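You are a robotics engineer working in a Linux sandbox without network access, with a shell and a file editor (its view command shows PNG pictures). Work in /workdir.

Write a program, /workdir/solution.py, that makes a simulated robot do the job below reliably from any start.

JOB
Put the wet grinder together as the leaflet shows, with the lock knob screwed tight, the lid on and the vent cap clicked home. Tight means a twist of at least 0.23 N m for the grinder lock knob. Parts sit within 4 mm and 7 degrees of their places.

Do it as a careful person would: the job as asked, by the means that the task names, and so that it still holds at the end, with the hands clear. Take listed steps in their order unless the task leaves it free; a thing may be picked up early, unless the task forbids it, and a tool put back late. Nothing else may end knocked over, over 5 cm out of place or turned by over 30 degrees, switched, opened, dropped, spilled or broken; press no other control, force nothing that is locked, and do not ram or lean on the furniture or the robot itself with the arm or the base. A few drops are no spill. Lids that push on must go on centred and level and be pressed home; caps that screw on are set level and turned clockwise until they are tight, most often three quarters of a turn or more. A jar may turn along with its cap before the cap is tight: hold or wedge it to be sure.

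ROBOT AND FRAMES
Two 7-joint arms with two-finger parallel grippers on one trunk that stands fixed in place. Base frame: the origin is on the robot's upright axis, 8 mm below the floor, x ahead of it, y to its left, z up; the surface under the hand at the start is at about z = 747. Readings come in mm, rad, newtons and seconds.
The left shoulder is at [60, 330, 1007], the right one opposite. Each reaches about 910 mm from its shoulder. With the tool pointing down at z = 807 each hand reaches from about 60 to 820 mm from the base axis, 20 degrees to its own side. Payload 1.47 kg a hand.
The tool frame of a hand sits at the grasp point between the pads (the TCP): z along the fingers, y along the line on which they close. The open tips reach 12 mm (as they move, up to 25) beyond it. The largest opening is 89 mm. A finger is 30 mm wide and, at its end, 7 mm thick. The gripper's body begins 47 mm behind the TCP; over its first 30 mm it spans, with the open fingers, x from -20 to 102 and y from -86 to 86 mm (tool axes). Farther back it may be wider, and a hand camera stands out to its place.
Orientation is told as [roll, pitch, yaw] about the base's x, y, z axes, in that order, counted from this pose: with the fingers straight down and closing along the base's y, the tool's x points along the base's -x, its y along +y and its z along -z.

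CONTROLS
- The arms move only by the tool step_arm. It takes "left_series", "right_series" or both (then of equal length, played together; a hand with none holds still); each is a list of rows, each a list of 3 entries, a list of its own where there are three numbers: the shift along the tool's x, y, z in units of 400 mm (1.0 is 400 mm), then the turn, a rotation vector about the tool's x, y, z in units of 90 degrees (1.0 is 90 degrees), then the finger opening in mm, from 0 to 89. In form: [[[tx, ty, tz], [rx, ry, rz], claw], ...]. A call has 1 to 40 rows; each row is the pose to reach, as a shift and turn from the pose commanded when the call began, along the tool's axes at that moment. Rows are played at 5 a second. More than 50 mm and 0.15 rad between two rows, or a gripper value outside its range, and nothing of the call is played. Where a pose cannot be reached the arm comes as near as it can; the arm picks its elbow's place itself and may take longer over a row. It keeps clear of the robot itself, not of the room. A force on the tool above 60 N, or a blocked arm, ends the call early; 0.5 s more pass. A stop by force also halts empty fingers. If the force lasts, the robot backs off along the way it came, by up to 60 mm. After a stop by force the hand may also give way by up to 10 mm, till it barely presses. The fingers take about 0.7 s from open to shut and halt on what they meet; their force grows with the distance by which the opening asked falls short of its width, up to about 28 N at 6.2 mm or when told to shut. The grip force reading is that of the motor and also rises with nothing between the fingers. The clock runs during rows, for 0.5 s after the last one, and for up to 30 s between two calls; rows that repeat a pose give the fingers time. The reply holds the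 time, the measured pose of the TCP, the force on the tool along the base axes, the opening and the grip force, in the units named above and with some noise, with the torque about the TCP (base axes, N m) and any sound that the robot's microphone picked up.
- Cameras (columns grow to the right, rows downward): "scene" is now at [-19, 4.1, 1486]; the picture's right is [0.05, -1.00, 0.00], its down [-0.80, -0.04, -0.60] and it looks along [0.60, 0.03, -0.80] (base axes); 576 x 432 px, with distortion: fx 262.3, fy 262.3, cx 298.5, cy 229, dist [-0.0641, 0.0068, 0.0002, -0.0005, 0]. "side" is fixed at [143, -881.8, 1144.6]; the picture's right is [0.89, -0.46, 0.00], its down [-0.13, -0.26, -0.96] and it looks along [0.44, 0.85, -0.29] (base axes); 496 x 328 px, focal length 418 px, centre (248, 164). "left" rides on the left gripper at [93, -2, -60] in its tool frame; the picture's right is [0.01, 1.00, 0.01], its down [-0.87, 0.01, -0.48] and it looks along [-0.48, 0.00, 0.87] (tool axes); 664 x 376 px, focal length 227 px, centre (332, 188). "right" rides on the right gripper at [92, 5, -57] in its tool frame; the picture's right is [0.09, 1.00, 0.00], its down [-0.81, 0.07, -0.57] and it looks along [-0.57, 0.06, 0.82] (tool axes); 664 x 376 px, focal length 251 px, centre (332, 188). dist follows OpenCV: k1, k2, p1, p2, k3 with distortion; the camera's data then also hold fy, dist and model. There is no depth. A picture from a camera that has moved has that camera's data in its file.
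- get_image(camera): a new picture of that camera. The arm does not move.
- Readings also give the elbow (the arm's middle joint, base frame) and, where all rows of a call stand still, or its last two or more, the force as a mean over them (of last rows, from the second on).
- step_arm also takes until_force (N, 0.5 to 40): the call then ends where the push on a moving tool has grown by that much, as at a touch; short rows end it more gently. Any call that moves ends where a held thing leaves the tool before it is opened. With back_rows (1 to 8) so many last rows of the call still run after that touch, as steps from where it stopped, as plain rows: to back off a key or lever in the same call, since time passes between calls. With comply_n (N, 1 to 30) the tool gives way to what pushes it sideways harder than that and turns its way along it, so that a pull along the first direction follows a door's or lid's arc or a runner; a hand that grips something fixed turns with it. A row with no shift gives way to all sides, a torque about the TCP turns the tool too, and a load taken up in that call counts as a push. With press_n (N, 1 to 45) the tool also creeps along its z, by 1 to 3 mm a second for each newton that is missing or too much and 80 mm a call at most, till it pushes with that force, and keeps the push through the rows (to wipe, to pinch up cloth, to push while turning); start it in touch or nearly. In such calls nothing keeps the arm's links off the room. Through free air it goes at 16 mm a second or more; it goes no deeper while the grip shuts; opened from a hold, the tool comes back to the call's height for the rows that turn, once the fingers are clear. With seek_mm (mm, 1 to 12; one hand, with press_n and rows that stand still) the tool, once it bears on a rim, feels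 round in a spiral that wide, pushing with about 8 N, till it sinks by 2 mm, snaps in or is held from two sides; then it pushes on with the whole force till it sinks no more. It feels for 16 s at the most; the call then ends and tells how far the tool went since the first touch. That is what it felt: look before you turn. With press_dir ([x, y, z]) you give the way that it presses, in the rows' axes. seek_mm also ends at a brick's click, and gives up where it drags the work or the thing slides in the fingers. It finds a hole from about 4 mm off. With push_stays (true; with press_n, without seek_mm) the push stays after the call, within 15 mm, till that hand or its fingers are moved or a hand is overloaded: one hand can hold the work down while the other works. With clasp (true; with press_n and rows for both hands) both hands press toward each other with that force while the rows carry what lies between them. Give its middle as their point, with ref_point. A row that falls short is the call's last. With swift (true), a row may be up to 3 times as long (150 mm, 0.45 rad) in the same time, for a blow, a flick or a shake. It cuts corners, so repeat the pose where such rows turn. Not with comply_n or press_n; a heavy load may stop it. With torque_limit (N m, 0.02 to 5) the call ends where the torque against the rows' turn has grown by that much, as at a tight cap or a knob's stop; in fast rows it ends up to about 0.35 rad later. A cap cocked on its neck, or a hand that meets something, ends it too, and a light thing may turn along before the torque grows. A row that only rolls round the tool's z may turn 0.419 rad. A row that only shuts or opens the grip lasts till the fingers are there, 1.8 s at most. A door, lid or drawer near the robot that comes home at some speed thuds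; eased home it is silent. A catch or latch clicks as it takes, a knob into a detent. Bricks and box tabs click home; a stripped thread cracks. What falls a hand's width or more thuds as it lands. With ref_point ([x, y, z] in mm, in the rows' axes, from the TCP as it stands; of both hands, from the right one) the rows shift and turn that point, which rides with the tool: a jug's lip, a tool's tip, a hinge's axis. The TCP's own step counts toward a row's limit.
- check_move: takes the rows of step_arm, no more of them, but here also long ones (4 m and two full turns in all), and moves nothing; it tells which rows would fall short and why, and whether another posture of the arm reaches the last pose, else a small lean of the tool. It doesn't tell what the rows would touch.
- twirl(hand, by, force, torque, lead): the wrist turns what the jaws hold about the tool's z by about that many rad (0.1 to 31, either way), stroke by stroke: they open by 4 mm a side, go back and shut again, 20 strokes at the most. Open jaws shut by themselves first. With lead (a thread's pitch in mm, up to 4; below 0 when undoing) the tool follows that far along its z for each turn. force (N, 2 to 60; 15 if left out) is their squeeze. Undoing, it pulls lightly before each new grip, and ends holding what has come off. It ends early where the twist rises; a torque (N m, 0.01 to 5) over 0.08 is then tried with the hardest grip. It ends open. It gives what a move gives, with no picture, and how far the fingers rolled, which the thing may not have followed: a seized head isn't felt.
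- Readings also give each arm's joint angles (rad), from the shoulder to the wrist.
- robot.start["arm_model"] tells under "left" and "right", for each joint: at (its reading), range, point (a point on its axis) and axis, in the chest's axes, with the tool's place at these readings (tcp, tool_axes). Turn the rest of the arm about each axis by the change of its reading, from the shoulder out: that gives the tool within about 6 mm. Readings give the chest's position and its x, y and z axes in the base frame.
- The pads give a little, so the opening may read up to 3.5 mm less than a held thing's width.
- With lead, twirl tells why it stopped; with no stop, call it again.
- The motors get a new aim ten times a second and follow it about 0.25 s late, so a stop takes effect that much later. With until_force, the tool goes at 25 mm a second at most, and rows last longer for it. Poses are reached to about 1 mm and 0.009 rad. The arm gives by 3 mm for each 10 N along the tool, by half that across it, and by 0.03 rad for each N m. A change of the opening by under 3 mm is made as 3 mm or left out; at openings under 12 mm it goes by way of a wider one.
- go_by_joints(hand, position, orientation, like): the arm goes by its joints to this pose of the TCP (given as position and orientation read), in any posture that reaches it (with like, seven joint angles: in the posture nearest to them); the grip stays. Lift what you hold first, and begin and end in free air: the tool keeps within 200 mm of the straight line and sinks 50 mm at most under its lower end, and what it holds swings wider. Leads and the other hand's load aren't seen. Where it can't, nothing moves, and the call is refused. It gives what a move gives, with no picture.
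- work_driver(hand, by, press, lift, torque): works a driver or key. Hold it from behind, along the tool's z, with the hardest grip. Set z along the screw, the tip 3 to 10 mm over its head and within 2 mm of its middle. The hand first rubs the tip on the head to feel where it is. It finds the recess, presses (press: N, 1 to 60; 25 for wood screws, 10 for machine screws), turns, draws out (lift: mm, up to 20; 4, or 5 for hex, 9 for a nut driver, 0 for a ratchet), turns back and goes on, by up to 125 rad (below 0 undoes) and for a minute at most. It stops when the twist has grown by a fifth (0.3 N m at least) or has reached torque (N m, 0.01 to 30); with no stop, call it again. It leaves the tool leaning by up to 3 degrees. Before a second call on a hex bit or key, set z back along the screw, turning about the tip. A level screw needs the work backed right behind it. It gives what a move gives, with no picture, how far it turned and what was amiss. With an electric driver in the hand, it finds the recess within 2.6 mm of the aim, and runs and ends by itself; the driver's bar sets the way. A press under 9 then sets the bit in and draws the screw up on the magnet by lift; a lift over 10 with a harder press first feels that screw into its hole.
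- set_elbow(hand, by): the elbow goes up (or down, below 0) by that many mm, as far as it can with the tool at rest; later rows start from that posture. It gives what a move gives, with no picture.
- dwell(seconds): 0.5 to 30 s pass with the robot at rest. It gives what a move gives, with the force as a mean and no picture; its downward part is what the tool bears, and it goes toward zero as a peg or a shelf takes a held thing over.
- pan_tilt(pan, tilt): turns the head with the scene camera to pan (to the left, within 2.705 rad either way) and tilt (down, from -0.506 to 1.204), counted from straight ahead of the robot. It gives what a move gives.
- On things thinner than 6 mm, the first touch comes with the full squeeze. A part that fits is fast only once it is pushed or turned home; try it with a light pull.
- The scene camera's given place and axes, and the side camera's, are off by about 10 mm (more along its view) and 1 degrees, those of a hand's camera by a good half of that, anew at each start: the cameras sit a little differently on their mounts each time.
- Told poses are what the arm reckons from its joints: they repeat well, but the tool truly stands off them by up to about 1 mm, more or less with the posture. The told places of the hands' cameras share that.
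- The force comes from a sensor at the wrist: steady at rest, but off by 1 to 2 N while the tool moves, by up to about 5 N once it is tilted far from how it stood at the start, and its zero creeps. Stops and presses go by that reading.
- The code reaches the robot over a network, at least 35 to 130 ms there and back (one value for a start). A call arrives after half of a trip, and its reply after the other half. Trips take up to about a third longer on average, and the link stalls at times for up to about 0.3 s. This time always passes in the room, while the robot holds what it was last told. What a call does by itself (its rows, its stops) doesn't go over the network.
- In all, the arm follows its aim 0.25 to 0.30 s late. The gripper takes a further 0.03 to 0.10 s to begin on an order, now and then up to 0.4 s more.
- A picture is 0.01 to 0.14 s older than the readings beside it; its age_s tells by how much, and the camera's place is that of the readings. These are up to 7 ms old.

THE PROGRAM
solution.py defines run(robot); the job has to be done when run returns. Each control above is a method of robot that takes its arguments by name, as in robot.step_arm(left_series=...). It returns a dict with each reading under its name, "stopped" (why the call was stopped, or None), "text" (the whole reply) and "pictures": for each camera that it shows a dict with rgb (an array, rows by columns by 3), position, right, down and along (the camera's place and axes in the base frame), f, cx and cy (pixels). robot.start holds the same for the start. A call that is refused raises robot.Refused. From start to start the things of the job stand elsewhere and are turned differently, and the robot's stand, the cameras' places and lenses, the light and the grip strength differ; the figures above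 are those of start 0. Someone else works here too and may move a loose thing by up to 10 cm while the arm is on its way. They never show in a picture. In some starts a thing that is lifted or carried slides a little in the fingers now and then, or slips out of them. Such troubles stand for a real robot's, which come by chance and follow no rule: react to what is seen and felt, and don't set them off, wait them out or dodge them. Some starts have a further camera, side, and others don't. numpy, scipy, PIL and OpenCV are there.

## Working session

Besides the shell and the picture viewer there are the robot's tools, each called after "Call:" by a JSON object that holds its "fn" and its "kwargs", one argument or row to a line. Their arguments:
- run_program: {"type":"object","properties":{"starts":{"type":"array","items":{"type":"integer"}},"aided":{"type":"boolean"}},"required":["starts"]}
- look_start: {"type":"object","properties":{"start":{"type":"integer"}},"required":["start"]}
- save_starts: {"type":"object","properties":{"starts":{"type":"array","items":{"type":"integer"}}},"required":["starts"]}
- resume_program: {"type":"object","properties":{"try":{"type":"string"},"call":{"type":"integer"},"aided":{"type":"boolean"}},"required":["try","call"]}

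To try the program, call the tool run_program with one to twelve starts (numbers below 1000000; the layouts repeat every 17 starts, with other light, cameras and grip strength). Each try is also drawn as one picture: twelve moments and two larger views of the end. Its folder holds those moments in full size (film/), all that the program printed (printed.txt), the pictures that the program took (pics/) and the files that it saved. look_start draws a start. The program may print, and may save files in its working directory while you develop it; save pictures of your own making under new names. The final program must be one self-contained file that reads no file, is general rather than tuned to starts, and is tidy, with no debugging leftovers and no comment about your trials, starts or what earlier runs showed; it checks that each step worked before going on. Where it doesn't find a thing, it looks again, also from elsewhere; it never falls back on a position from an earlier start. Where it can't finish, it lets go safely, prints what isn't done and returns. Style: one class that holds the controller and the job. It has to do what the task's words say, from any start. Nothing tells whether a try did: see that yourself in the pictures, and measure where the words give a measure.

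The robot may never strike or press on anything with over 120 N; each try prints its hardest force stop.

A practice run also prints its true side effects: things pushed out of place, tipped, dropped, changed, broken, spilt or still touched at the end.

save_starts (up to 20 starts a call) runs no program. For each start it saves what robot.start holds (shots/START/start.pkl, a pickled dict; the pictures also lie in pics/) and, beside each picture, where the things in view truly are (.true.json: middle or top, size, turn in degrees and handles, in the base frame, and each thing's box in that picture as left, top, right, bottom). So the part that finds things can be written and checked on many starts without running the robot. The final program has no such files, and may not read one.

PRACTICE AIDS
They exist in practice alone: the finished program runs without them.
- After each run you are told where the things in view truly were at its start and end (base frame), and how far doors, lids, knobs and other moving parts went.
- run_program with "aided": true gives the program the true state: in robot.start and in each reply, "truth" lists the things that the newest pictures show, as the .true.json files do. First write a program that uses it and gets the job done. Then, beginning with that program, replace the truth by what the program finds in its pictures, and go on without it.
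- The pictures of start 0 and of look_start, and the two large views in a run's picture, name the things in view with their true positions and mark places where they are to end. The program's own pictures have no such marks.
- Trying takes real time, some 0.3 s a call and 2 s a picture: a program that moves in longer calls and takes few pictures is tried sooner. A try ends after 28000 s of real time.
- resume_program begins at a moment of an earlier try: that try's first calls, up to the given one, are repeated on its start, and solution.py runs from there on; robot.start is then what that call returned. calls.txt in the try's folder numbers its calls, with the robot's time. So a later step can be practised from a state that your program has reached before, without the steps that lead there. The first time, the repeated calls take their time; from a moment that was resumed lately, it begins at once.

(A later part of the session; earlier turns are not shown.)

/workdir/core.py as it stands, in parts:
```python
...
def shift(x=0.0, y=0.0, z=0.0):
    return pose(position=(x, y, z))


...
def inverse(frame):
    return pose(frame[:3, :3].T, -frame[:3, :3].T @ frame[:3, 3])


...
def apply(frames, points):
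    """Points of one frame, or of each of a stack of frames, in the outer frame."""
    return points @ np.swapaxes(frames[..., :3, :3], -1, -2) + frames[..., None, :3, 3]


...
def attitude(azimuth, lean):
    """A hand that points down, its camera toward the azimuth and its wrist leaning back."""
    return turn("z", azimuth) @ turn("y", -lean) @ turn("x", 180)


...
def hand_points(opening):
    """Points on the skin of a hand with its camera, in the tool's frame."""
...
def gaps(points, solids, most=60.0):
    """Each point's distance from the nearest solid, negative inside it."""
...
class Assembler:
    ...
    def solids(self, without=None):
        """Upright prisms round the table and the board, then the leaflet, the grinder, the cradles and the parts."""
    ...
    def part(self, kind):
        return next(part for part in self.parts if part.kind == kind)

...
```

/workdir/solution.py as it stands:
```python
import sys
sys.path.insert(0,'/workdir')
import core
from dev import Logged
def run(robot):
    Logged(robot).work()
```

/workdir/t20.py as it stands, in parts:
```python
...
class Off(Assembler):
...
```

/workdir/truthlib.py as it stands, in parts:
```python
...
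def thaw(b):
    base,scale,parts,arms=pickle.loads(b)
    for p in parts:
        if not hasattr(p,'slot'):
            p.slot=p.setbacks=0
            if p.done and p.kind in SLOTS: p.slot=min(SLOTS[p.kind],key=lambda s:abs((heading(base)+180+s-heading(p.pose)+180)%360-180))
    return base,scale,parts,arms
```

```bash
cd /workdir && cat src/e_job.py
```

```text
    # Choosing a grasp

    def part(self, kind):
        return next(part for part in self.parts if part.kind == kind)

    def loose(self, kind):
        return [part for part in self.parts if part.kind == kind and not part.done]

    def seat(self, part, slot=None):
        """The pose of a part once it is mounted, in its own slot of the holder or in another."""
        height, slot = KINDS[part.kind].seat, part.slot if slot is None else slot
        if part.kind in SLOTS:
            radius = {"stone": 46.5, "wiper": 48.4}[part.kind] * self.scale
            holder = self.part("holder").pose
            return shift(*holder[:2, 3], self.level(height)) @ turn("z", heading(holder) + slot + 90) @ shift(-radius)
        return self.place(y=SOCKET_Y if part.kind == "vent" else 0, z=height) @ turn("z", 90)

    def options(self, arm, part, frame, holds, rise):
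        """For each hold the tool poses that it allows with the part at a frame, and what they cost the arm."""
        solids = self.solids(without=part)
        tools = frame @ symmetries(part.kind) @ np.array([hold.tool for hold in holds])[:, None]
        costs = np.where(tools[..., 2, 2] < -0.35, 0, np.inf)
        for height in (0, rise):
            some = np.isfinite(costs)
            if some.any():
                costs[some] = np.maximum(costs[some], self.strain(arm, shift(z=height) @ tools[some], solids))
        for hand, missed in part.misses:
            costs += (hand == arm.name) * (0.5 + 3 * (np.einsum("...ij,ij", tools[..., :3, :3], missed[:3, :3]) > 2.9))
        return [Record(tools=poses, costs=cost, width=hold.width, solids=solids)
                for poses, cost, hold in zip(tools, costs, holds)]

    def cheapest(self, option, spare, shorts=(0,), bound=np.inf, early=3):
        """The best of an option's tool poses that leaves the hand room: its cost, the pose, and the height short of it."""
        best, opening = Record(cost=np.inf), min(option.width + spare, WIDE_OPEN)
        for k in np.argsort(option.costs):
            if option.costs[k] >= min(bound, best.cost):
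                break
            raised = np.array([shift(z=short) for short in shorts]) @ option.tools[k]
            room = self.clearance(raised, opening, option.solids[THINGS])
            ground = np.minimum(*(self.clearance(raised, width, option.solids[GROUND]) for width in (option.width, opening)))
            costs = option.costs[k] + early * np.array(shorts) / max(*shorts, 1) + np.maximum(0, 8 - room) ** 2 / 15
            costs[(room < self.margin) | (ground < 0)] = np.inf
            if costs.min() < best.cost:
                best = Record(cost=costs.min(), tool=option.tools[k], short=shorts[costs.argmin()])
        return best

    def plan(self, part, source, target, mounting=True, like=None):
        """The best arm and hold to take a part from one pose to another, or None.

        With like, an earlier plan, only its arm and holds from its side are considered.
        """
        spec = KINDS[part.kind]
        rise, shorts = ((spec.hover - spec.seat) * self.scale, spec.shorts) if mounting else (50, (0,))
        holds = [hold for hold in grasps(part.kind, self.scale, toppled(part.kind, part.pose)) if not like or hold.side == like.hold.side]
        choices = [(hold.cost + takes.costs.min() + gives.costs.min(), arm, hold, takes, gives)
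                   for arm in ([like.arm] if like else self.arms.values())
                   for hold, takes, gives in zip(holds, self.options(arm, part, source, holds, 50),
                                                 self.options(arm, part, target, holds, rise))]
        best, bound = None, np.inf
        for least, arm, hold, takes, gives in sorted(choices, key=first):
            if least >= bound:
                break
            take = self.cheapest(takes, spec.spare, bound=bound - hold.cost - gives.costs.min())
            if take.cost < np.inf:
                give = self.cheapest(gives, 6, shorts, bound - hold.cost - take.cost, spec.early)
                if hold.cost + take.cost + give.cost < bound:
                    bound = hold.cost + take.cost + give.cost
                    best = Record(cost=bound, arm=arm, hold=hold, take=take, give=give, target=target)
        return best

    def stopover(self, part, seat):
        """A plan that puts a part on a free spot of the board, from where it can be mounted.

        A wiper topples easily, so the same fingers best stay round it: the plan then holds the onward plan.
        """
        half, axis = np.array(KINDS[part.kind].half) * self.scale, abs(part.pose[2, :3]).argmax()
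        stances = [shift(z=half[2])]
        if axis != 2:
            square = Rotation.align_vectors(UP * np.sign(part.pose[2, axis]), part.pose[:3, axis])[0].as_matrix()
            stances.insert(0, pose(square @ part.pose[:3, :3], half[axis] * UP))
        spots = np.array([self.place(x, y) for x in range(-245, -130, 22) for y in range(-360, 300, 22)])
        places = spots[:, :3, 3] + 2 * UP
        merit = gaps(places, self.solids(without=part)[THINGS], 90.0)
        merit -= 0.1 * np.hypot(places[:, 0] - 430, 0.3 * (places[:, 1] - part.pose[1, 3]))
        for _ in range(5):
            k, found = merit.argmax(), []
            merit[np.linalg.norm(places - places[k], axis=1) < 90] = -np.inf
            for yaw, stance in itertools.product(range(0, 360, 45), stances):
                plan = self.plan(part, part.pose, spots[k] @ turn("z", yaw) @ stance, mounting=False)
                if plan:
                    tippy = part.kind == "wiper" and stance[2, 2] == 1
                    plan.onward = tippy and self.plan(part, plan.target, seat, like=plan)
                    onward = plan.onward or self.plan(part, plan.target, seat)
                    if onward:
                        found.append((plan.cost + onward.cost + 30 * (tippy and not plan.onward), plan))
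            if found:
                return min(found, key=first)[1]
        self.margin = GRAZING
        raise Setback(f"no hold takes the {part.kind} to its place")

    def choose(self, kind):
        """The part for a step, with its slot set. Of two alike, one that is at its seat or has toppled goes first."""
        parts = [part for part in self.loose(kind) if part.pose is not None] or self.loose(kind)[:1]
        if kind not in SLOTS or parts[0].pose is None:
            return parts[0]
        taken = [part.slot for part in self.parts if part.kind == kind and part.done]
        pairs = [(part, slot) for part in parts for slot in SLOTS[kind] if slot not in taken]
        pairs = [(part, slot) for part, slot in pairs if aside(part.pose, self.seat(part, slot)) < 20] or pairs
        plans = [len(pairs) > 1 and self.plan(part, part.pose, self.seat(part, slot)) for part, slot in pairs]
        costs = np.array([plan.cost if plan else 100.0 for plan in plans])
        costs += 0.9 * costs[::-1] + [30 * part.setbacks - 50 * toppled(kind, part.pose) for part, _ in pairs]
        part, slot = pairs[costs.argmin()]
        part.slot = slot
        return part

    # Feeling the way down

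    def press(self, arm, goal, limit, axis, sway):
        """Pushes down to the height of a pose with a limited force. Tells how far the tool sank.

        The tool gives way sideways and sways about an upright axis, which takes the friction off.
        """
        top = height = self.tool(arm.name)[2, 3]
        aside, depth, stalls, self.heard = arm.aim[:2, 3] - goal[:2, 3], 2.0, 0, ""
        for count in range(40):
            middle = shift(*aside, height - depth - goal[2, 3]) @ goal
            angles = sway * np.array([0.5, 1, 0.3, -0.3, -1, -0.5, 0]) if sway and count else [0, 0]
            self.follow(arm, [about(axis, angle) @ middle for angle in angles])
            force = self.reading(arm, "ft_force") - arm.bias
            sunk, height = height - self.tool(arm.name)[2, 3], self.tool(arm.name)[2, 3]
            stalls = stalls + 1 if (force[2] > 0.85 * limit or depth == 23) and sunk < 0.4 else 0
            if height < goal[2, 3] + 0.5 or stalls == 2 or "snap" in self.heard or (force[2] < 1.2 and top - height > 1.5):
                break
            aside = np.clip(aside + np.clip(force[:2] / 8, -1, 1), -4, 4)
            depth = min(depth + min(3 + force[2] / 8, (limit - force[2]) / 1.8), 23,
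                        height - goal[2, 3] + 1 + min(force[2], limit) / 1.5)
        self.glide(arm, pose(goal[:3, :3], self.tool(arm.name)[:3, 3]), speed=40)
        return top - height

    def search(self, arm, goal):
        """Taps round the spot where the held part is stuck until it sinks. Tells whether it did."""
        stuck = arm.aim
        for x, y, _ in np.vstack([circle(1.0, 0, 6), circle(2.0, 0, 10)]):
            self.glide(arm, shift(x, y, 1.5) @ stuck, speed=10, until_force=6)
            depth = max(goal[2, 3], stuck[2, 3] - 3)
            self.glide(arm, pose(goal[:3, :3], (*arm.aim[:2, 3], depth)), speed=6, until_force=3)
            if self.tool(arm.name)[2, 3] < stuck[2, 3] - 1.3:
                return True
        self.glide(arm, shift(z=1) @ stuck, speed=10, until_force=6)
        return False

    def lower(self, arm, final, short):
        """Lowers the held part, slowly near its gates, to the tool's final pose or so far short of it.

        Tells whether it got far enough to be let go.
        """
        spec, seat = KINDS[arm.held.kind], final[2, 3]
        gates = [seat + (gate - spec.seat) * self.scale for gate in (*spec.gates, spec.seat)]
        goal = shift(z=short or -8) @ final
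        for _ in range(40):
            height = arm.aim[2, 3]
            if height < goal[2, 3] + 0.5:
                return True
            near = [gate - 4 for gate in gates if gate - 3.5 < height <= gate + 3.5]
            end = max([goal[2, 3]] + (near or [gate + 3 for gate in gates if gate + 3.5 < height]))
            if self.glide(arm, pose(goal[:3, :3], (*arm.aim[:2, 3], end)), speed=7 if near else 25, until_force=3):
                continue
            if arm.aim[2, 3] < seat + min(spec.slack, 8) and spec.push <= GENTLE:
                return True
            sunk = self.press(arm, goal, spec.push, (goal @ arm.hold)[:3, 3], spec.sway)
            if arm.aim[2, 3] < seat + (spec.slack if sunk < 1 else min(spec.slack, 8)):
                return True
            if sunk < 1 and not self.search(arm, goal):
                break
        return False

    # Handling

    def seize(self, arm, part, hold):
        """Shuts the fingers on a part."""
        if abs(self.grip(arm, hold.width - 10) - hold.width + 1) > 4.5:
            raise Setback(f"the fingers missed the {part.kind}")
        arm.held, arm.hold, arm.width = part, inverse(hold.tool), hold.width
        arm.source = arm.aim @ arm.hold

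    def lift(self, arm):
        self.nudge(arm, 14 * UP, speed=35)
        self.nudge(arm, 40 * UP, speed=100)
        self.note(arm, arm.held, "lifted")

    def release(self, arm):
        """Opens the fingers a little and draws the hand up."""
        part, arm.held = arm.held, None
        if part:
            part.pose = self.tool(arm.name) @ arm.hold
        self.grip(arm, self.reading(arm, "opening") + 7)
        self.nudge(arm, 20 * UP, speed=25, until_force=6)
        self.rise(arm)

    def set_down(self, arm, frame):
        """Stands the held part at a pose on the board or the table."""
        tool = frame @ inverse(arm.hold)
        self.travel(arm, shift(z=45) @ tool)
        if self.glide(arm, shift(z=10) @ tool, speed=25, until_force=3):
            self.glide(arm, shift(z=-8) @ tool, speed=8, until_force=2.5)

    def reach_down(self, arm, part, take):
        """Lowers the open fingers round a part."""
        if not self.glide(arm, shift(z=4) @ take, speed=25, until_force=3):
            raise Setback(f"the fingers met something at the {part.kind}")
        if not self.glide(arm, take, speed=10, until_force=3):
            self.nudge(arm, UP)

    def pick(self, part, seat):
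        """Picks a part up for its seat, as it is last seen from close by. Gives the plan."""
        for _ in range(4):
            plan, planned = self.plan(part, part.pose, seat) or self.stopover(part, seat), part.pose
            arm, grasp = plan.arm, inverse(planned) @ plan.take.tool
            part.tried = [(arm.name, plan.take.tool), (arm.name, plan.give.tool)]
            opening = plan.hold.width + KINDS[part.kind].spare
            self.glide(arm, arm.aim, claw=max(opening, 60))
            self.travel(arm, shift(z=50) @ plan.take.tool)
            self.sight(part, self.picture(arm))
            if mismatch(part.kind, planned, part.pose) < 3:
                self.glide(arm, shift(z=25) @ unspun(part.kind, part.pose, planned) @ grasp, speed=80, claw=opening, wait=1)
                self.sight(part, self.picture(arm))
            if mismatch(part.kind, planned, part.pose) < 3:
                self.reach_down(arm, part, unspun(part.kind, part.pose, planned) @ grasp)
                self.seize(arm, part, plan.hold)
                self.lift(arm)
                return plan
            self.rise(arm)
        raise Setback(f"the {part.kind} does not stay in one place")

    def fetch(self, part, seat):
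        """Gets a part into a hand in a hold that suits its seat, changing the hold on the board if need be."""
        for _ in range(3):
            plan = self.pick(part, seat)
            if plan.target is seat:
                return plan
            arm = plan.arm
            self.set_down(arm, plan.give.tool @ arm.hold)
            arm.held, part.pose = None, plan.target
            if plan.onward:
                self.grip(arm, plan.hold.width + 4)
                self.glide(arm, plan.onward.take.tool, speed=30, wait=1)
                self.note(arm, part, "pivoted")
                self.seize(arm, part, plan.onward.hold)
                self.lift(arm)
                return plan.onward
            self.release(arm)
        raise Setback(f"no hold suits the {part.kind}")

    def carry(self, plan):
        """Takes the held part over its seat, with a look at both. Gives the tool's pose with the part seated."""
        arm, kind = plan.arm, plan.arm.held.kind
        rise = (KINDS[kind].hover - KINDS[kind].seat) * self.scale
        turned = inverse(plan.target) @ plan.give.tool @ inverse(plan.hold.tool)
        back = -35 * unit(np.cross(UP, plan.give.tool[:3, 1]))
        self.travel(arm, self.reachable(arm, [shift(*share * back[:2], rise + more) @ plan.give.tool
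                                              for share in (1, 0) for more in (30, 15, 0)]))
        view = self.picture(arm)
        self.sight_held(arm, view)
        if kind != "drum":
            self.sight_base([view], 3)
        if kind in SLOTS:
            self.sight(self.part("holder"), view)
        final = self.seat(arm.held) @ turned @ inverse(arm.hold)
        self.glide(arm, self.reachable(arm, [shift(z=rise + more) @ final for more in (30, 20, 10, 0)]))
        self.glide(arm, shift(z=rise) @ final, speed=80, wait=2)
        arm.bias = self.reading(arm, "ft_force")
        self.note(arm, arm.held, "hover")
        return final

    def put_on(self, part):
        """Fetches a part and lowers it onto its seat. Gives the arm, which still holds it."""
        plan = self.fetch(part, self.seat(part))
        for _ in range(2):
            if self.lower(plan.arm, self.carry(plan), plan.give.short):
                return plan.arm
            self.rise(plan.arm)
        raise Setback(f"the {part.kind} sticks above its place")

    def come_over(self, part, seat, holds, spare, shorts=(0,)):
        """Brings the hand that suits best over a seat. Gives the arm, the hold and its pose at the seat."""
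        spec = KINDS[part.kind]
        rise = (spec.hover - spec.seat) * self.scale
        best, bound = None, np.inf
        for arm in self.arms.values():
            for hold, gives in zip(holds, self.options(arm, part, seat, holds, rise)):
                extra = hold.cost + distance(arm.aim, seat) / 500
                give = self.cheapest(gives, spare, shorts, bound - extra)
                if give.cost + extra < bound:
                    best, bound = (arm, hold, give), give.cost + extra
        if not best:
            self.margin = GRAZING
            raise Setback(f"no hand gets at the {part.kind}")
        arm, hold, give = best
        self.travel(arm, shift(z=rise) @ give.tool)
        self.grip(arm, hold.width + spare)
        arm.bias = self.reading(arm, "ft_force")
        return arm, hold, give

    def work_down(self, part, seat):
        """Takes a new hold of a part that is on its way to its seat and lowers it. Gives the arm."""
        height = part.pose[2, 3] - seat[2, 3]
        shorts = [short for short in KINDS[part.kind].shorts if short <= max(height - 8, 0)]
        arm, hold, give = self.come_over(part, seat, grasps(part.kind, self.scale), 8, shorts)
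        self.glide(arm, shift(z=min(height + 25, arm.aim[2, 3] - give.tool[2, 3])) @ give.tool, speed=70)
        self.reach_down(arm, part, shift(z=height + 1) @ give.tool)
        self.seize(arm, part, hold)
        self.lower(arm, give.tool, give.short)
        return arm

    def push_home(self, part, seat, limit):
        """Presses a part onto its seat with the fingertips, and notes how high it stands."""
        top = KINDS[part.kind].half[2] * self.scale
        holds = [Record(tool=shift(z=top) @ attitude(side, lean) @ shift(15, 0, -tip_reach(0)),
                        width=0, cost=((lean - 20) / 15) ** 2) for lean in range(5, 50, 5) for side in (0, 180)]
        arm, _, give = self.come_over(part, seat, holds, 0)
        if self.glide(arm, shift(z=12) @ give.tool, speed=25, until_force=3):
            self.glide(arm, shift(z=-8) @ give.tool, speed=8, until_force=3)
        self.press(arm, shift(z=-8) @ give.tool, limit, seat[:3, 3], 0)
        part.pose = shift(z=arm.aim[2, 3] - give.tool[2, 3]) @ seat
        self.note(arm, part, f"pushed {arm.aim[2, 3] - give.tool[2, 3]:.1f} {self.heard}")
        self.rise(arm)

    def twist(self, arm, axis):
        """The torque on the tool about an upright axis, in N m."""
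        lever = (self.tool(arm.name)[:3, 3] - axis) / 1000
        return self.reading(arm, "torque")[2] + np.cross(lever, self.reading(arm, "ft_force") - arm.bias)[2]

    def strokes(self, arm, knob, axis):
        """The pose from which the hand best turns the knob, and the angle of a stroke: whole lobes of it."""
        angles = np.arange(-150, 151, 10)
        tools = np.array([about(axis, angle) @ shift(z=-6) @ arm.aim for angle in angles])
        solids = self.solids(without=knob)
        bad = ~np.isfinite(self.strain(arm, tools, solids)) | (self.clearance(tools, arm.width + 9, solids[LEAFLET]) < 12)
        low = max([-160, *angles[bad & (angles < 0)]]) + 35
        high = min([160, *angles[bad & (angles > 0)]]) - 10
        stroke = np.clip(45 * ((high - low) // 45), 45, 135)
        self.note(arm, knob, f"range {low} {high} stroke {stroke}")
        return about(axis, np.clip(stroke / 2, low + stroke, high)) @ arm.aim, stroke

    def screw(self, arm):
        """Turns the knob, which stands on the thread, clockwise stroke by stroke until it is tight.

        The knob drags the holder through its play on the shaft, so a small turn back centres that again.
        """
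        knob, axis, entry, hard = arm.held, self.base[:3, 3], arm.aim, 0
        knob.pose, arm.held = self.tool(arm.name) @ arm.hold, None
        start, stroke = self.strokes(arm, knob, axis)
        self.nudge(arm, -2.5 * UP)
        self.orbit(arm, axis, heading(start @ inverse(arm.aim)))
        self.orbit(arm, axis, -stroke, torque_limit=TIGHT)
        self.nudge(arm, 2 * UP)
        for _ in range(int(9 * 360 / stroke)):
            self.glide(arm, arm.aim, claw=arm.width + 9)
            self.orbit(arm, axis, heading(start @ inverse(arm.aim)))
            arm.aim, start = self.tool(arm.name), shift(z=-stroke / 360) @ start
            self.glide(arm, start, wait=1)
            zero = self.twist(arm, axis)
            if abs(self.grip(arm, 0) - arm.width) > 4:
                raise Setback("the knob came off the thread")
            stopped = not self.orbit(arm, axis, -stroke, stroke / 360, torque_limit=TIGHT)
            twists = [0, self.twist(arm, axis) - zero]
            while stopped and len(twists) < 8 and min(twists[-2:]) < TIGHT:
                self.orbit(arm, axis, -4, wait=2)
                twists.append(self.twist(arm, axis) - zero)
            hard += max(twists) > 0.75 * TIGHT
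            if max(twists) > 0.2: self.note(arm, knob, f"twists {np.round(twists, 2)}")
            if min(twists[-2:]) > TIGHT or hard == 3:
                self.orbit(arm, axis, 14, wait=1)
                self.grip(arm, arm.width + 9)
                self.orbit(arm, axis, heading(entry @ inverse(arm.aim)))
                return
        raise Setback("the knob does not get tight")

    # The job

    def back_off(self):
        """Puts back what a hand holds and draws the hands into free air."""
        for arm in self.arms.values():
            if arm.held:
                self.rise(arm)
                self.set_down(arm, arm.source)
            if self.reading(arm, "opening") > arm.claw + 2:
                self.release(arm)
            self.rise(arm)

    def advance(self, part):
        """Does the next thing that a part needs. Tells whether it is known to be in place.

        A stone hardly shows against the drum's floor, so for it the height that the hand feels counts.
        """
        seat = self.seat(part)
        if mismatch(part.kind, part.pose, seat) < 3 and part.fast:
            return True
        if part.kind == "vent" and aside(part.pose, seat) < 3:
            self.push_home(part, seat, 38)
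            part.fast = "snap" in self.heard
            return False
        arm = self.work_down(part, seat) if aside(part.pose, seat) < 4 else self.put_on(part)
        if part.kind == "knob":
            self.screw(arm)
        part.fast = part.kind != "vent" or "snap" in self.heard
        self.release(arm)
        seat = self.seat(part)
        if part.kind == "stone" and mismatch(part.kind, part.pose, seat) > 3:
            self.push_home(part, seat, GENTLE)
        return part.kind == "stone" and mismatch(part.kind, part.pose, seat) < 3.5

    def mount(self, kind):
        """Works on one step of the leaflet until a look shows that it is done."""
        self.margin = ROOMY
        part = self.choose(kind)
        for attempt in range(10):
            try:
                if attempt or part.pose is None:
                    self.back_off()
                    self.locate(part)
                    part = self.choose(kind)
                if self.advance(part):
                    part.pose, part.done = self.seat(part), True
                    return
            except Setback as setback:
                print(f"Trying again: {setback}.")
                part.misses, part.tried, part.setbacks = part.misses + part.tried, [], part.setbacks + 1
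                self.trace("SETBACK", str(setback))
        raise Setback(f"the {kind} could not be put on")

    def work(self):
        """Does the whole job, and leaves the hands empty and clear whatever comes of it."""
        steps = list(STEPS)
        try:
            self.survey()
            while steps:
                self.mount(steps[0])
                steps.pop(0)
            print("The grinder is put together.")
        except Setback as setback:
            print(f"Stopped because {setback}. Not done: {', '.join(steps)}.")
        try:
            self.back_off()
            for arm in self.arms.values():
                self.travel(arm, arm.rest)
        except Setback as setback:
            print(f"The hands stay where they are: {setback}.")


def run(robot):
    Assembler(robot).work()
```

```bash
cd /workdir && cat dev.py; cat sm.sh lg.sh; ls runs | tail -15; cat st.py
```

```text
import pickle,time,os
from truthlib import *
def vec(M): return np.r_[M[:3,3],Rotation.from_matrix(M[:3,:3]).as_rotvec(degrees=True)]
class Logged(Assembler):
    def __init__(s,robot):
        super().__init__(robot); s.log=open('log.txt','w',buffering=1); s.n=0; s.shotfile=open('shots.pkl','wb'); s.nshot=0; s.tag='survey'; s.t0=time.time()
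    def read_arm(s,h):
        if 'arm_model' not in s.state: s.state['arm_model']=pickle.load(open('/workdir/shots/0/start.pkl','rb'))['arm_model']
        return super().read_arm(h)
    def call(s,control,**a):
        t=time.time()
        try: r=super().call(control,**a);s.tc=getattr(s,'tc',0)+time.time()-t
        except Setback as e:
            print('REFUSED',e,a,file=s.log);s.n+=1;raise
        s.n+=1
        if control=='get_image':
            h=a['camera'];c=dict(r['pictures'][h]); c['tag']=s.tag; c['cam']=h
            c['state']={k:v for k,v in s.state.items() if k not in('pictures','text','truth','arm_model')}; c['truth']=r.get('truth'); c['belief']=s.belief()
            pickle.dump(c,s.shotfile); s.shotfile.flush(); s.nshot+=1
        elif control!='dwell':
            h=a.get('hand') or ('left' if 'left_series' in a else 'right')
            extra={k:v for k,v in r.items() if not k.startswith(('left_','right_','chest','head','text','truth','pictures','stopped','time')) and 'joints allow' not in k}
            print(s.n,r.get('time_s'),control[:5],h[0],desc(s.tool(h)),'F',r[h+'_ft_force'],r[h+'_torque'],'o',r[h+'_opening'],r[h+'_gripper_force'],{k:v for k,v in a.items() if k in('until_force','press_n','torque_limit','seek_mm')} or '',(r['stopped'] or '')[:90],extra or '',file=s.log)
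        return r
    most=3
    def lower(s,arm,final,short):
        r=super().lower(arm,final,short);s.note(arm,arm.held,f'lowered {r} {arm.aim[2,3]-final[2,3]:.1f}/{short} {arm.name[0]} {desc(final).split("]")[1]}');return r
    def screw(s,arm):
        import re
        n=re.findall(r'start(\d+)',os.getcwd())
        if n and int(n[0]) in eval(open('/workdir/noscrew.txt').read()):
            KINDS['knob'].blur=9;return
        super().screw(arm)
    def belief(s): return pickle.dumps((s.base,s.scale,s.parts,s.arms))
    def true(s,kind,P):
        T=[t for t in s.state.get('truth') or [] if NAMES.get(t['name'])==kind]
        return min(T,key=lambda t:np.linalg.norm(t['centre']-P[:3,3])) if T else None
    def local(s,p): return (apply(inverse(s.base),np.array([p],float))[0]/s.scale).round(1)
    def note(s,arm,part,tag):
        P=s.tool(arm.name)@arm.hold if arm.held else part.pose;t=s.true(part.kind,P)
        print('##',s.n,part.kind,tag,s.local(P[:3,3]),*(('err',(P[:3,3]-t['centre']).round(1),'tilt',t['tilt'],'yaw',t['yaw']) if t else ()),file=s.log)
    def trace(s,what,kind,score=0,P=None,Q=None):
        if P is None:
            print('##',s.n,what,kind,file=s.log);s.save();s.fails+=what=='SETBACK'
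            if s.fails>=s.most: raise Setback('DEV STOP')
            return
        t=s.true(kind,P)
        print('##',s.n,f'p{s.nshot-1}',what,kind,round(score,2),s.local(P[:3,3]),'t',round(angle_between(P[:3,2],UP),1),*(('moved',(P-Q)[:3,3].round(1)) if Q is not None and what!='base' else ()),*(('err',(P[:3,3]-t['centre']).round(1),'tilt',t['tilt']) if t else ()),*(('yaw',round(heading(P),1),t['yaw']) if t and kind in('holder','stone','wiper') else ()),file=s.log)
    def save(s): open(f'state{s.n}.pkl','wb').write(s.belief())
    def find(s,part,views,fallen=False):
        DEBUG.clear();r=super().find(part,views,fallen);L=sorted(DEBUG,key=lambda d:-d[1]**1.5*d[2])
        if r: s.trace('find w%.2f next%s'%(L[0][1],[(round(float(d[1]),2),round(float(d[2]),2)) for d in L if distance(d[3],part.pose)>20][:1]),part.kind,L[0][2],part.pose)
        else: print('##',s.n,'NOT FOUND',part.kind,[(round(d[1],2),round(d[2],2)) for d in L[:2]],file=s.log)
        return r
    def mount(s,kind):
        s.tag=kind;s.fails=0;s.save();print('==',s.n,kind,'sim',s.state['time_s'],'real',round(time.time()-s.t0),'calls',round(getattr(s,'tc',0)),file=s.log)
        super().mount(kind)
    def resume(s,run,n):
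        import core
        s.base,s.scale,s.parts,s.arms=thaw(open(f'/workdir/runs/{run}/state{n}.pkl','rb').read());s.n=n
        s.survey=lambda:None
        core.STEPS=core.STEPS[sum(p.done for p in s.parts):]
        return s
#!/bin/bash
# summary of a run
for d in /workdir/runs/$1*; do echo "--- $d"; grep -E "^(##|==|REFUSED)" $d/log.txt | sed -n "/${2:-^==}/,\$p" | grep -vE "${3:-lifted}" | sed -E 's/  +/ /g; s/\[ /[/g; s/ \]/]/g; s/^## //' | cut -c1-150; done
#!/bin/bash
# run from-call to-call [width]
f=$(ls /workdir/runs/$1/log.txt)
awk -v a=$2 -v b=$3 '$1+0>=a && $1+0<=b' $f | sed -E "s/stopped in row ([0-9]+) \([a-z ]*\): the (force|torque)[a-z ;]*/STOP\1/; s/\{'until_force': ([0-9.]*)\}/u\1/; s/\{'torque_limit': ([0-9.]*)\}/T\1/; s/step_ //; s/ lean / /; s/ roll / /; s/, /,/g; s/  +/ /g; s/^([0-9]+) [0-9.]+/\1/" | cut -c1-${4:-130} | head -${5:-70}
025_start2
025_start3
025_start7
026_start1
026_start11
026_start12
026_start13
026_start15
026_start2
026_start3
026_start5
026_start6
026_start7
026_start8
026_start9
# statistics of vision errors in logs: st.py run-prefix...
import sys,glob,re,collections,numpy as np
np.set_printoptions(precision=1,suppress=True)
D=collections.defaultdict(list)
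for p in sys.argv[1:]:
  for f in sorted(glob.glob(f'runs/{p}*/log.txt')):
    for l in open(f):
        m=re.match(r'## (\d+) p(\d+) (sight|held|seated) (\w+) ([-\d.]+) .*err \[(.*?)\]',l)
        if m: D[m[3],m[4]].append((f.split('/')[1].replace('_start','s')+':'+m[2],float(m[5]),np.array(m[6].split(),float)))
for k,L in sorted(D.items()):
    odd=[f'{n} {s} {e}' for n,s,e in L if np.hypot(*e[:2])>2.6 or abs(e[2])>3.2 or s<.14]
    print(*k,len(L),'%.2f/%.2f'%(min(s for _,s,_ in L),np.median([s for _,s,_ in L])),'; '.join(odd[:4]))
```

```bash
cd /workdir && grep -n -i "force on the tool\|above 60\|exceed" runs/026_start1/log.txt | head -5 | cut -c1-250; ./sm.sh 026_start1/ "== .* seal" | head -12; ./lg.sh 026_start1 60 110 150
```

```text
69:82 146.1 step_ l [738.8 -25.5 944.3] az 27 lean 60 roll -0 F [0.6, -2.5, 1.3] [0.14, -0.03, 0.23] o 34.8 27.6 {'until_force': 3} stopped in row 2 (left hand): the force on the tool changed by as much as was asked; the c 
83:96 172.7 step_ l [740.8 -25.9 841.3] az 34 lean 59 roll 2 F [-2.2, 0.5, 2.9] [0.28, -0.08, 0.25] o 34.8 27.5  stopped in row 4 (left hand): the force on the tool passed its limit at 77 N (the readings {'stops so far': '1, the hardest at 77 N'}
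84:97 173.8 step_ l [741.1 -25.2 838.6] az 31 lean 58 roll 2 F [-3.3, -3.4, -6.4] [-0.37, 0.31, -0.28] o 34.8 27.4  stopped in row 3 (left hand): the force on the tool passed its limit at 87 N (the readings {'stops so far': '2, the hardest at 87 N'}
102:114 205.6 step_ l [740.5 -25.7 843.8] az 27 lean 60 roll -0 F [0.1, -1.0, 1.0] [0.14, 0.02, 0.22] o 34.5 24.0 {'until_force': 3} stopped in row 3 (left hand): the force on the tool changed by as much as was asked; the c {'stops so far': '2, the h
104:116 207.8 step_ l [742.6 -26.3 845.5] az 34 lean 59 roll 1 F [0.8, 0.1, 3.6] [0.09, 0.0, 0.19] o 34.5 23.5  stopped in row 4 (left hand): the force on the tool passed its limit at 72 N (the readings {'stops so far': '3, the hardest at 87 N'}
--- /workdir/runs/026_start1/calls.txt
--- /workdir/runs/026_start1/film
--- /workdir/runs/026_start1/film.png
--- /workdir/runs/026_start1/log.txt
--- /workdir/runs/026_start1/pics
--- /workdir/runs/026_start1/printed.txt
--- /workdir/runs/026_start1/shots.pkl
--- /workdir/runs/026_start1/solution.py
--- /workdir/runs/026_start1/state131.pkl
--- /workdir/runs/026_start1/state169.pkl
--- /workdir/runs/026_start1/state205.pkl
--- /workdir/runs/026_start1/state236.pkl
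61 l [ 441.8 51.6 1028.7] az -36 12 -0 F [-0.5,-0.4,0.0] [0.07,-0.07,0.02] o 60.1 0.1 
62 go_by l [434.4 65.2 814.7] az 16 60 0 F [-0.6,-1.5,0.9] [0.12,0.05,0.18] o 60.1 0.0 
65 l [434.6 65.1 789.4] az 16 60 0 F [-0.3,-1.8,0.7] [0.14,0.03,0.23] o 48.8 0.0 
68 l [436. 65.2 769. ] az 16 60 0 F [-0.6,-1.7,0.5] [0.15,0.0,0.22] o 48.8 0.1 u3 
69 l [435.8 65.2 764.8] az 16 60 0 F [-0.5,-1.7,0.6] [0.14,0.01,0.22] o 48.8 0.1 u3 
70 l [435.8 65. 765. ] az 16 60 0 F [-0.4,-1.7,0.8] [0.13,0.04,0.22] o 32.4 25.9 
71 l [435.6 65.6 778.9] az 16 60 0 F [-0.2,-1.6,0.3] [0.13,0.02,0.2] o 32.4 25.8 
72 l [435.2 65.5 818.6] az 16 60 0 F [-0.6,-1.3,0.3] [0.12,-0.03,0.16] o 32.4 25.1 
73 go_by l [ 707.5 -42.2 1051.2] az 27 60 -0 F [-0.2,-1.6,0.1] [0.14,-0.02,0.19] o 32.4 25.3 
76 l [ 738.4 -25.4 1052.2] az 27 60 -0 F [-0.2,-1.4,0.5] [0.09,0.02,0.16] o 32.4 25.7 
77 l [ 738.8 -25. 1022.2] az 27 60 -0 F [-0.2,-1.8,0.4] [0.14,0.01,0.21] o 32.4 25.3 
78 l [ 739. -25. 1007.8] az 27 60 -0 F [-0.3,-1.7,0.5] [0.13,0.01,0.2] o 32.4 25.8 u3 
79 l [ 739. -25. 1001.1] az 27 60 -0 F [-0.4,-1.4,0.2] [0.11,-0.02,0.16] o 32.4 25.4 u3 
80 l [739.2 -25.1 950.3] az 27 60 -0 F [-0.2,-1.8,0.4] [0.14,0.0,0.21] o 34.8 27.5 u3 
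81 l [738.8 -25.5 944.3] az 27 60 -0 F [-1.4,-2.1,2.0] [0.17,0.02,0.19] o 34.8 28.5 u3 
82 l [738.8 -25.5 944.3] az 27 60 -0 F [0.6,-2.5,1.3] [0.14,-0.03,0.23] o 34.8 27.6 u3 STOP2
83 l [738.7 -25.3 944.3] az 26 60 0 F [-1.0,-2.0,3.4] [0.18,0.0,0.28] o 34.8 27.7 
84 l [739.4 -25. 943.8] az 26 60 0 F [0.0,-1.7,6.0] [0.16,-0.05,0.13] o 34.8 28.1 
85 l [740.2 -24.9 942.7] az 26 60 1 F [-0.8,-1.2,9.3] [0.22,-0.04,0.14] o 34.8 28.2 
86 l [739.9 -25.1 940.3] az 26 60 1 F [-2.1,-0.5,12.0] [0.25,-0.06,0.12] o 34.8 27.7 
87 l [740.1 -25. 934.8] az 26 61 1 F [-1.6,-0.7,13.1] [0.2,-0.14,0.13] o 34.8 28.0 
88 l [739.6 -25. 926.3] az 26 60 1 F [-4.7,0.7,15.7] [0.24,-0.05,0.18] o 34.8 27.6 
89 l [739. -25.1 915.6] az 26 61 1 F [-1.4,-0.6,13.5] [0.21,-0.1,0.16] o 34.8 28.0 
90 l [738.9 -25.1 904.4] az 26 61 1 F [-1.5,-0.6,12.9] [0.25,-0.1,0.15] o 34.8 27.7 
91 l [739.1 -25. 893.6] az 26 60 1 F [-2.0,-0.2,13.9] [0.25,-0.08,0.17] o 34.8 27.7 
92 l [739.1 -25.1 882.6] az 26 61 1 F [-1.5,-1.3,13.0] [0.25,-0.13,0.15] o 34.8 27.2 
93 l [739.1 -25.1 871.6] az 26 61 1 F [-2.0,-0.8,14.2] [0.25,-0.08,0.25] o 34.8 27.9 
94 l [738.8 -24.9 860.8] az 26 61 1 F [0.1,-2.1,13.1] [0.2,-0.14,0.1] o 34.8 27.7 
95 l [739.2 -25.1 849.7] az 26 61 1 F [-0.2,-1.2,12.9] [0.18,-0.11,0.13] o 34.8 28.1 
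96 l [740.8 -25.9 841.3] az 34 59 2 F [-2.2,0.5,2.9] [0.28,-0.08,0.25] o 34.8 27.5 STOP477 N (the readings {'stops so far': '1,the hardest at 77 N'}
97 l [741.1 -25.2 838.6] az 31 58 2 F [-3.3,-3.4,-6.4] [-0.37,0.31,-0.28] o 34.8 27.4 STOP387 N (the readings {'stops so far': '2,the hardest at 87 N'
98 l [740.6 -26.1 840.9] az 28 61 -0 F [-1.1,-0.8,1.2] [0.1,-0.01,0.24] o 34.8 28.1 {'stops so far': '2,the hardest at 87 N'}
99 l [740.5 -26.3 840.7] az 28 61 -1 F [-0.2,-1.8,0.6] [0.13,0.02,0.21] o 41.6 0.1 {'stops so far': '2,the hardest at 87 N'}
100 l [741.3 -26.3 860.3] az 28 61 -1 F [-0.1,-1.8,0.6] [0.13,0.02,0.2] o 41.6 0.1 u6 {'stops so far': '2,the hardest at 87 N'}
101 l [ 738.7 -29.2 1030.6] az 28 61 -1 F [-0.1,-1.9,0.2] [0.15,-0.01,0.21] o 41.6 0.0 {'stops so far': '2,the hardest at 87 N'}
102 go_by l [ 449.2 40.5 1053. ] az -15 30 0 F [-0.3,-0.8,0.1] [0.14,-0.02,0.08] o 41.6 0.0 {'stops so far': '2,the hardest at 87 N'}
103 go_by l [693.9 69.3 867.3] az -57 52 0 F [-0.7,-0.6,0.6] [0.12,0.0,0.14] o 41.6 0.0 {'stops so far': '2,the hardest at 87 N'}
104 l [693.9 69.5 867.6] az -57 52 0 F [-1.0,-0.9,0.6] [0.15,-0.01,0.18] o 88.8 0.0 {'stops so far': '2,the hardest at 87 N'}
107 go_by l [ 449.6 40.1 1052.9] az -15 30 0 F [-0.3,-1.0,0.2] [0.14,-0.02,0.09] o 88.8 0.0 {'stops so far': '2,the hardest at 87 N'}
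108 go_by l [ 741. -26.1 1022.2] az 27 60 0 F [-0.1,-1.1,0.3] [0.1,-0.01,0.14] o 88.8 0.1 {'stops so far': '2,the hardest at 87 N'}
109 l [ 741.1 -26.6 1021.7] az 27 60 -0 F [-0.2,-1.4,0.6] [0.1,0.02,0.17] o 42.8 0.1 {'stops so far': '2,the hardest at 87 N'}
110 l [741.1 -26.5 868.3] az 27 60 0 F [-0.1,-1.7,0.5] [0.12,0.03,0.2] o 42.8 0.1 {'stops so far': '2,the hardest at 87 N'}grep: /workdir/runs/026_start1/calls.txt/log.txt: Not a directory
grep: /workdir/runs/026_start1/film/log.txt: No such file or directory
grep: /workdir/runs/026_start1/film.png/log.txt: Not a directory
grep: /workdir/runs/026_start1/log.txt/log.txt: Not a directory
grep: /workdir/runs/026_start1/pics/log.txt: No such file or directory
grep: /workdir/runs/026_start1/printed.txt/log.txt: Not a directory
grep: /workdir/runs/026_start1/shots.pkl/log.txt: Not a directory
grep: /workdir/runs/026_start1/solution.py/log.txt: Not a directory
grep: /workdir/runs/026_start1/state131.pkl/log.txt: Not a directory
grep: /workdir/runs/026_start1/state169.pkl/log.txt: Not a directory
grep: /workdir/runs/026_start1/state205.pkl/log.txt: Not a directory
grep: /workdir/runs/026_start1/state236.pkl/log.txt: Not a directory
```

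```bash
cd /workdir && cat > sm.sh <<'E'
#!/bin/bash
# summary of a run (exact dir or prefix with *)
for d in /workdir/runs/$1; do echo "--- $d"; grep -E "^(##|==|REFUSED)" $d/log.txt | sed -n "/${2:-^==}/,\$p" | grep -vE "${3:-lifted}" | sed -E 's/  +/ /g; s/\[ /[/g; s/ \]/]/g; s/^## //' | cut -c1-150; done
E
sed -i "s/and 'joints allow' not in k/and 'joints allow' not in k and (k!='stops so far' or r['stopped'])/" dev.py
cat t20.py; cat truthlib.py | tail -20; cat build.py; cat > t30.py <<'E'
from t20 import *
import core
E
ls runs/026_start1 | head -30
```

```text
# offline: in-hand fits on saved shots.  usage: t20.py kind-regex runs...
import sys,re,glob,pickle
from truthlib import *
class R: start=pickle.load(open('shots/0/start.pkl','rb'))
def shots(run):
    f=open(f'runs/{run}/shots.pkl','rb');i=0
    while True:
        try: c=pickle.load(f)
        except Exception: return
        c['i']=i;i+=1;yield c
class Off(Assembler):
    def trace(s,what,kind,score=0,P=None,Q=None): s.last=(score,P,Q)
    def note(s,*a): pass
def setup(c):
    A=Off(R);A.base,A.scale,A.parts,A.arms=thaw(c['belief']);A.state.update(c['state']);arm=A.arms[c['cam']]
    return A,arm,adjust(make_view(c,arm.name,A.tool(arm.name),float(A.reading(arm,'opening'))),arm.lens)
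def true(c,kind,P):
    T=[t for t in c['truth'] or [] if NAMES.get(t['name'])==kind]
    return min(T,key=lambda t:np.linalg.norm(t['centre']-P[:3,3])) if T else None
def runs(pats): return [d.split('/')[1] for p in pats for d in sorted(glob.glob(f'runs/{p}*'))]
if __name__=='__main__':
  for run in runs(sys.argv[2:]):
    for c in shots(run):
        if 'belief' not in c or not re.search(sys.argv[1],c['tag']) or not pickle.loads(c['belief'])[3][c['cam']].held: continue
        A,arm,v=setup(c);B=v.tool@arm.hold;A.sight_held(arm,v);P=v.tool@arm.hold;t=true(c,arm.held.kind,P)
        ax=turn("z", heading(v.tool @ turn("z", 90)) - 90)[:3,:3]
        if t: print(run,c['i'],arm.held.kind,round(A.last[0],2),'before',((B[:3,3]-t['centre'])@ax).round(1),'after',((P[:3,3]-t['centre'])@ax).round(1),'tilt',round(angle_between(P[:3,2],UP),1),t['tilt'])
    st=[t for t in T if t['name']=='roller stone'];c=np.mean([t['centre'] for t in st],0)
    yaw=np.mean([(t['yaw']+90)%180-90 for t in st])
    return shift(c[0],c[1],c[2]-31*s)@turn('z',yaw)@shift(159*s,-52.4*s),s
def true_pose(t,base,s):
    k=NAMES[t['name']]
    P=shift(*t['centre'])@turn('z',t['yaw']+{'stone':90,'wiper':180}.get(k,0))
    if k not in('stone','wiper') and t['tilt']>2:
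        q=(inverse(base)@P)[:2,3]/s+(80.2,37.5);e=abs(q)-(196.5,374.5);i=np.argmax(e)
        out=base[:3,i]*np.sign(q[i])
        P[:3,:3]=Rotation.from_rotvec(np.cross(UP,out)*np.radians(t['tilt'])).as_matrix()@P[:3,:3]
    return k,P
def desc(T):
    z=T[:3,2];return f"{T[:3,3].round(1)} az {np.degrees(np.arctan2(T[0,1],-T[1,1])):.0f} lean {np.degrees(np.arcsin(T[2,0])):.0f} roll {np.degrees(np.arcsin(T[2,1])):.0f}"
def thaw(b):
    base,scale,parts,arms=pickle.loads(b)
    for p in parts:
        if not hasattr(p,'slot'):
            p.slot=p.setbacks=0
            if p.done and p.kind in SLOTS: p.slot=min(SLOTS[p.kind],key=lambda s:abs((heading(base)+180+s-heading(p.pose)+180)%360-180))
    return base,scale,parts,arms
import glob,re,sys
s=''.join(open(f).read() for f in sorted(glob.glob('/workdir/src/*.py')))
open('/workdir/core.py','w').write(s)
clean=''.join(l for l in s.splitlines(True) if not re.search(r'self\.note\(|self\.trace\(|DEBUG',l))
open('/workdir/final.py','w').write(clean)
mode=sys.argv[1] if len(sys.argv)>1 else None
head="import sys\nsys.path.insert(0,'/workdir')\nimport core\nfrom dev import Logged\ndef run(robot):\n"
if mode=='final': open('/workdir/solution.py','w').write(clean)
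if mode=='dev': open('/workdir/solution.py','w').write(head+(f"    core.STEPS=core.STEPS[:{sys.argv[2]}]\n" if len(sys.argv)>2 else '')+"    Logged(robot).work()\n")
if mode=='resume': open('/workdir/solution.py','w').write(head+(f"    core.STEPS=core.STEPS[:{sys.argv[4]}]\n" if len(sys.argv)>4 else '')+f"    Logged(robot).resume({sys.argv[2]!r},{sys.argv[3]}).work()\n")
calls.txt
film
film.png
log.txt
pics
printed.txt
shots.pkl
solution.py
state131.pkl
state169.pkl
state205.pkl
state236.pkl
state277.pkl
state299.pkl
state353.pkl
state392.pkl
state42.pkl
state424.pkl
state449.pkl
state487.pkl
state49.pkl
state532.pkl
```

```bash
cd /workdir && cat > t30.py <<'E'
from t20 import *
import core
def load(run,n):
    A=Off(R);A.base,A.scale,A.parts,A.arms=thaw(open(f'runs/{run}/state{n}.pkl','rb').read());return A
if __name__=='__main__':
    import os
    print(sorted(int(f[5:-4]) for f in os.listdir('runs/026_start1') if f.startswith('state')))
    A=load('026_start1',131)
    S=A.solids(without=A.part('seal'))
    for az,p in((27,(739,-25,849)),(27,(739,-25,841)),(34,(740.8,-25.9,841.3)),(37,(740.8,-25.9,841.3)),(37,(740.8,-25.9,830)),(31,(741.1,-25.2,838.6)),(27,(739,-25,828))):
        T=shift(*p)@attitude(az,60);P=apply(T,hand_points(35));g=gaps(P,S);k=g.argmin()
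        print(az,p,g.min().round(1),hand_points(35)[k],apply(inverse(A.base),P[k][None])/A.scale)
E
python t30.py; ./sm.sh 026_start1 | head -14
```

```text
[42, 49, 131, 169, 205, 236, 277, 299, 353, 392, 424, 449, 487, 532]
27 (739, -25, 849) 4.4 [ 5.   17.5  14.34] [[  5.88 -10.16  92.14]]
27 (739, -25, 841) 4.4 [ 5.   17.5  14.34] [[  5.88 -10.16  84.49]]
34 (740.8, -25.9, 841.3) -4.6 [ -31.57   52.   -112.5 ] [[ -69.04 -108.89  115.14]]
37 (740.8, -25.9, 841.3) -8.7 [ -32.86   52.   -120.  ] [[ -68.66 -116.09  117.66]]
37 (740.8, -25.9, 830) -9.8 [ -32.86   52.   -120.  ] [[ -68.66 -116.09  106.86]]
31 (741.1, -25.2, 838.6) -1.0 [ -32.86   52.   -120.  ] [[ -79.86 -108.98  115.08]]
27 (739, -25, 828) -0.3 [-15.    17.5   24.34] [[  4.77 -10.8   50.71]]
--- /workdir/runs/026_start1
== 42 seal sim 58.8 real 249 calls 47
46 p12 sight seal 0.6 [-283.6 39.4 2.4] t 32.2 err [-0.3 -0.2 -1.7] tilt 33
49 p13 sight seal 0.02 [-289.3 41.7 2.4] t 32.2 err [4. -26.4 7.3] tilt 0
49 SETBACK the seal is not where it was
60 p16 base base 0.6 [0.2 -0.8 0.] t 0.0
60 p16 find w0.68 next[] seal 0.67 [-293.9 67.6 -5.7] t 0.0 err [0.8 0.1 -1.1] tilt 0
64 p17 sight seal 0.59 [-293.6 68.4 -5.7] t 0.0 err [1.2 0.9 -1.1] tilt 0
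67 p18 sight seal 0.59 [-293.2 68.2 -5.7] t 0.0 err [1.6 0.6 -1.1] tilt 0
75 p19 held seal 0.34 [-29.1 -16.9 268.] t 0.3 moved [-0.4 -0.2 -0.6] err [1.1 0.6 -1.9] tilt 0
75 p19 base base 0.47 [0. 0.7 0.] t 0.0
77 seal hover [-0.1 0.2 239.9] err [0.5 0.5 -1.3] tilt 0 yaw 93.0
98 seal lowered True 7.9/0 l az 27 lean 60 roll 0 [1.9 -0.2 66.8] err [0.6 -0.1 -3.3] tilt 3 yaw 98.0
106 p20 base base 0.46 [2.3 -0.6 0.] t 0.0
```

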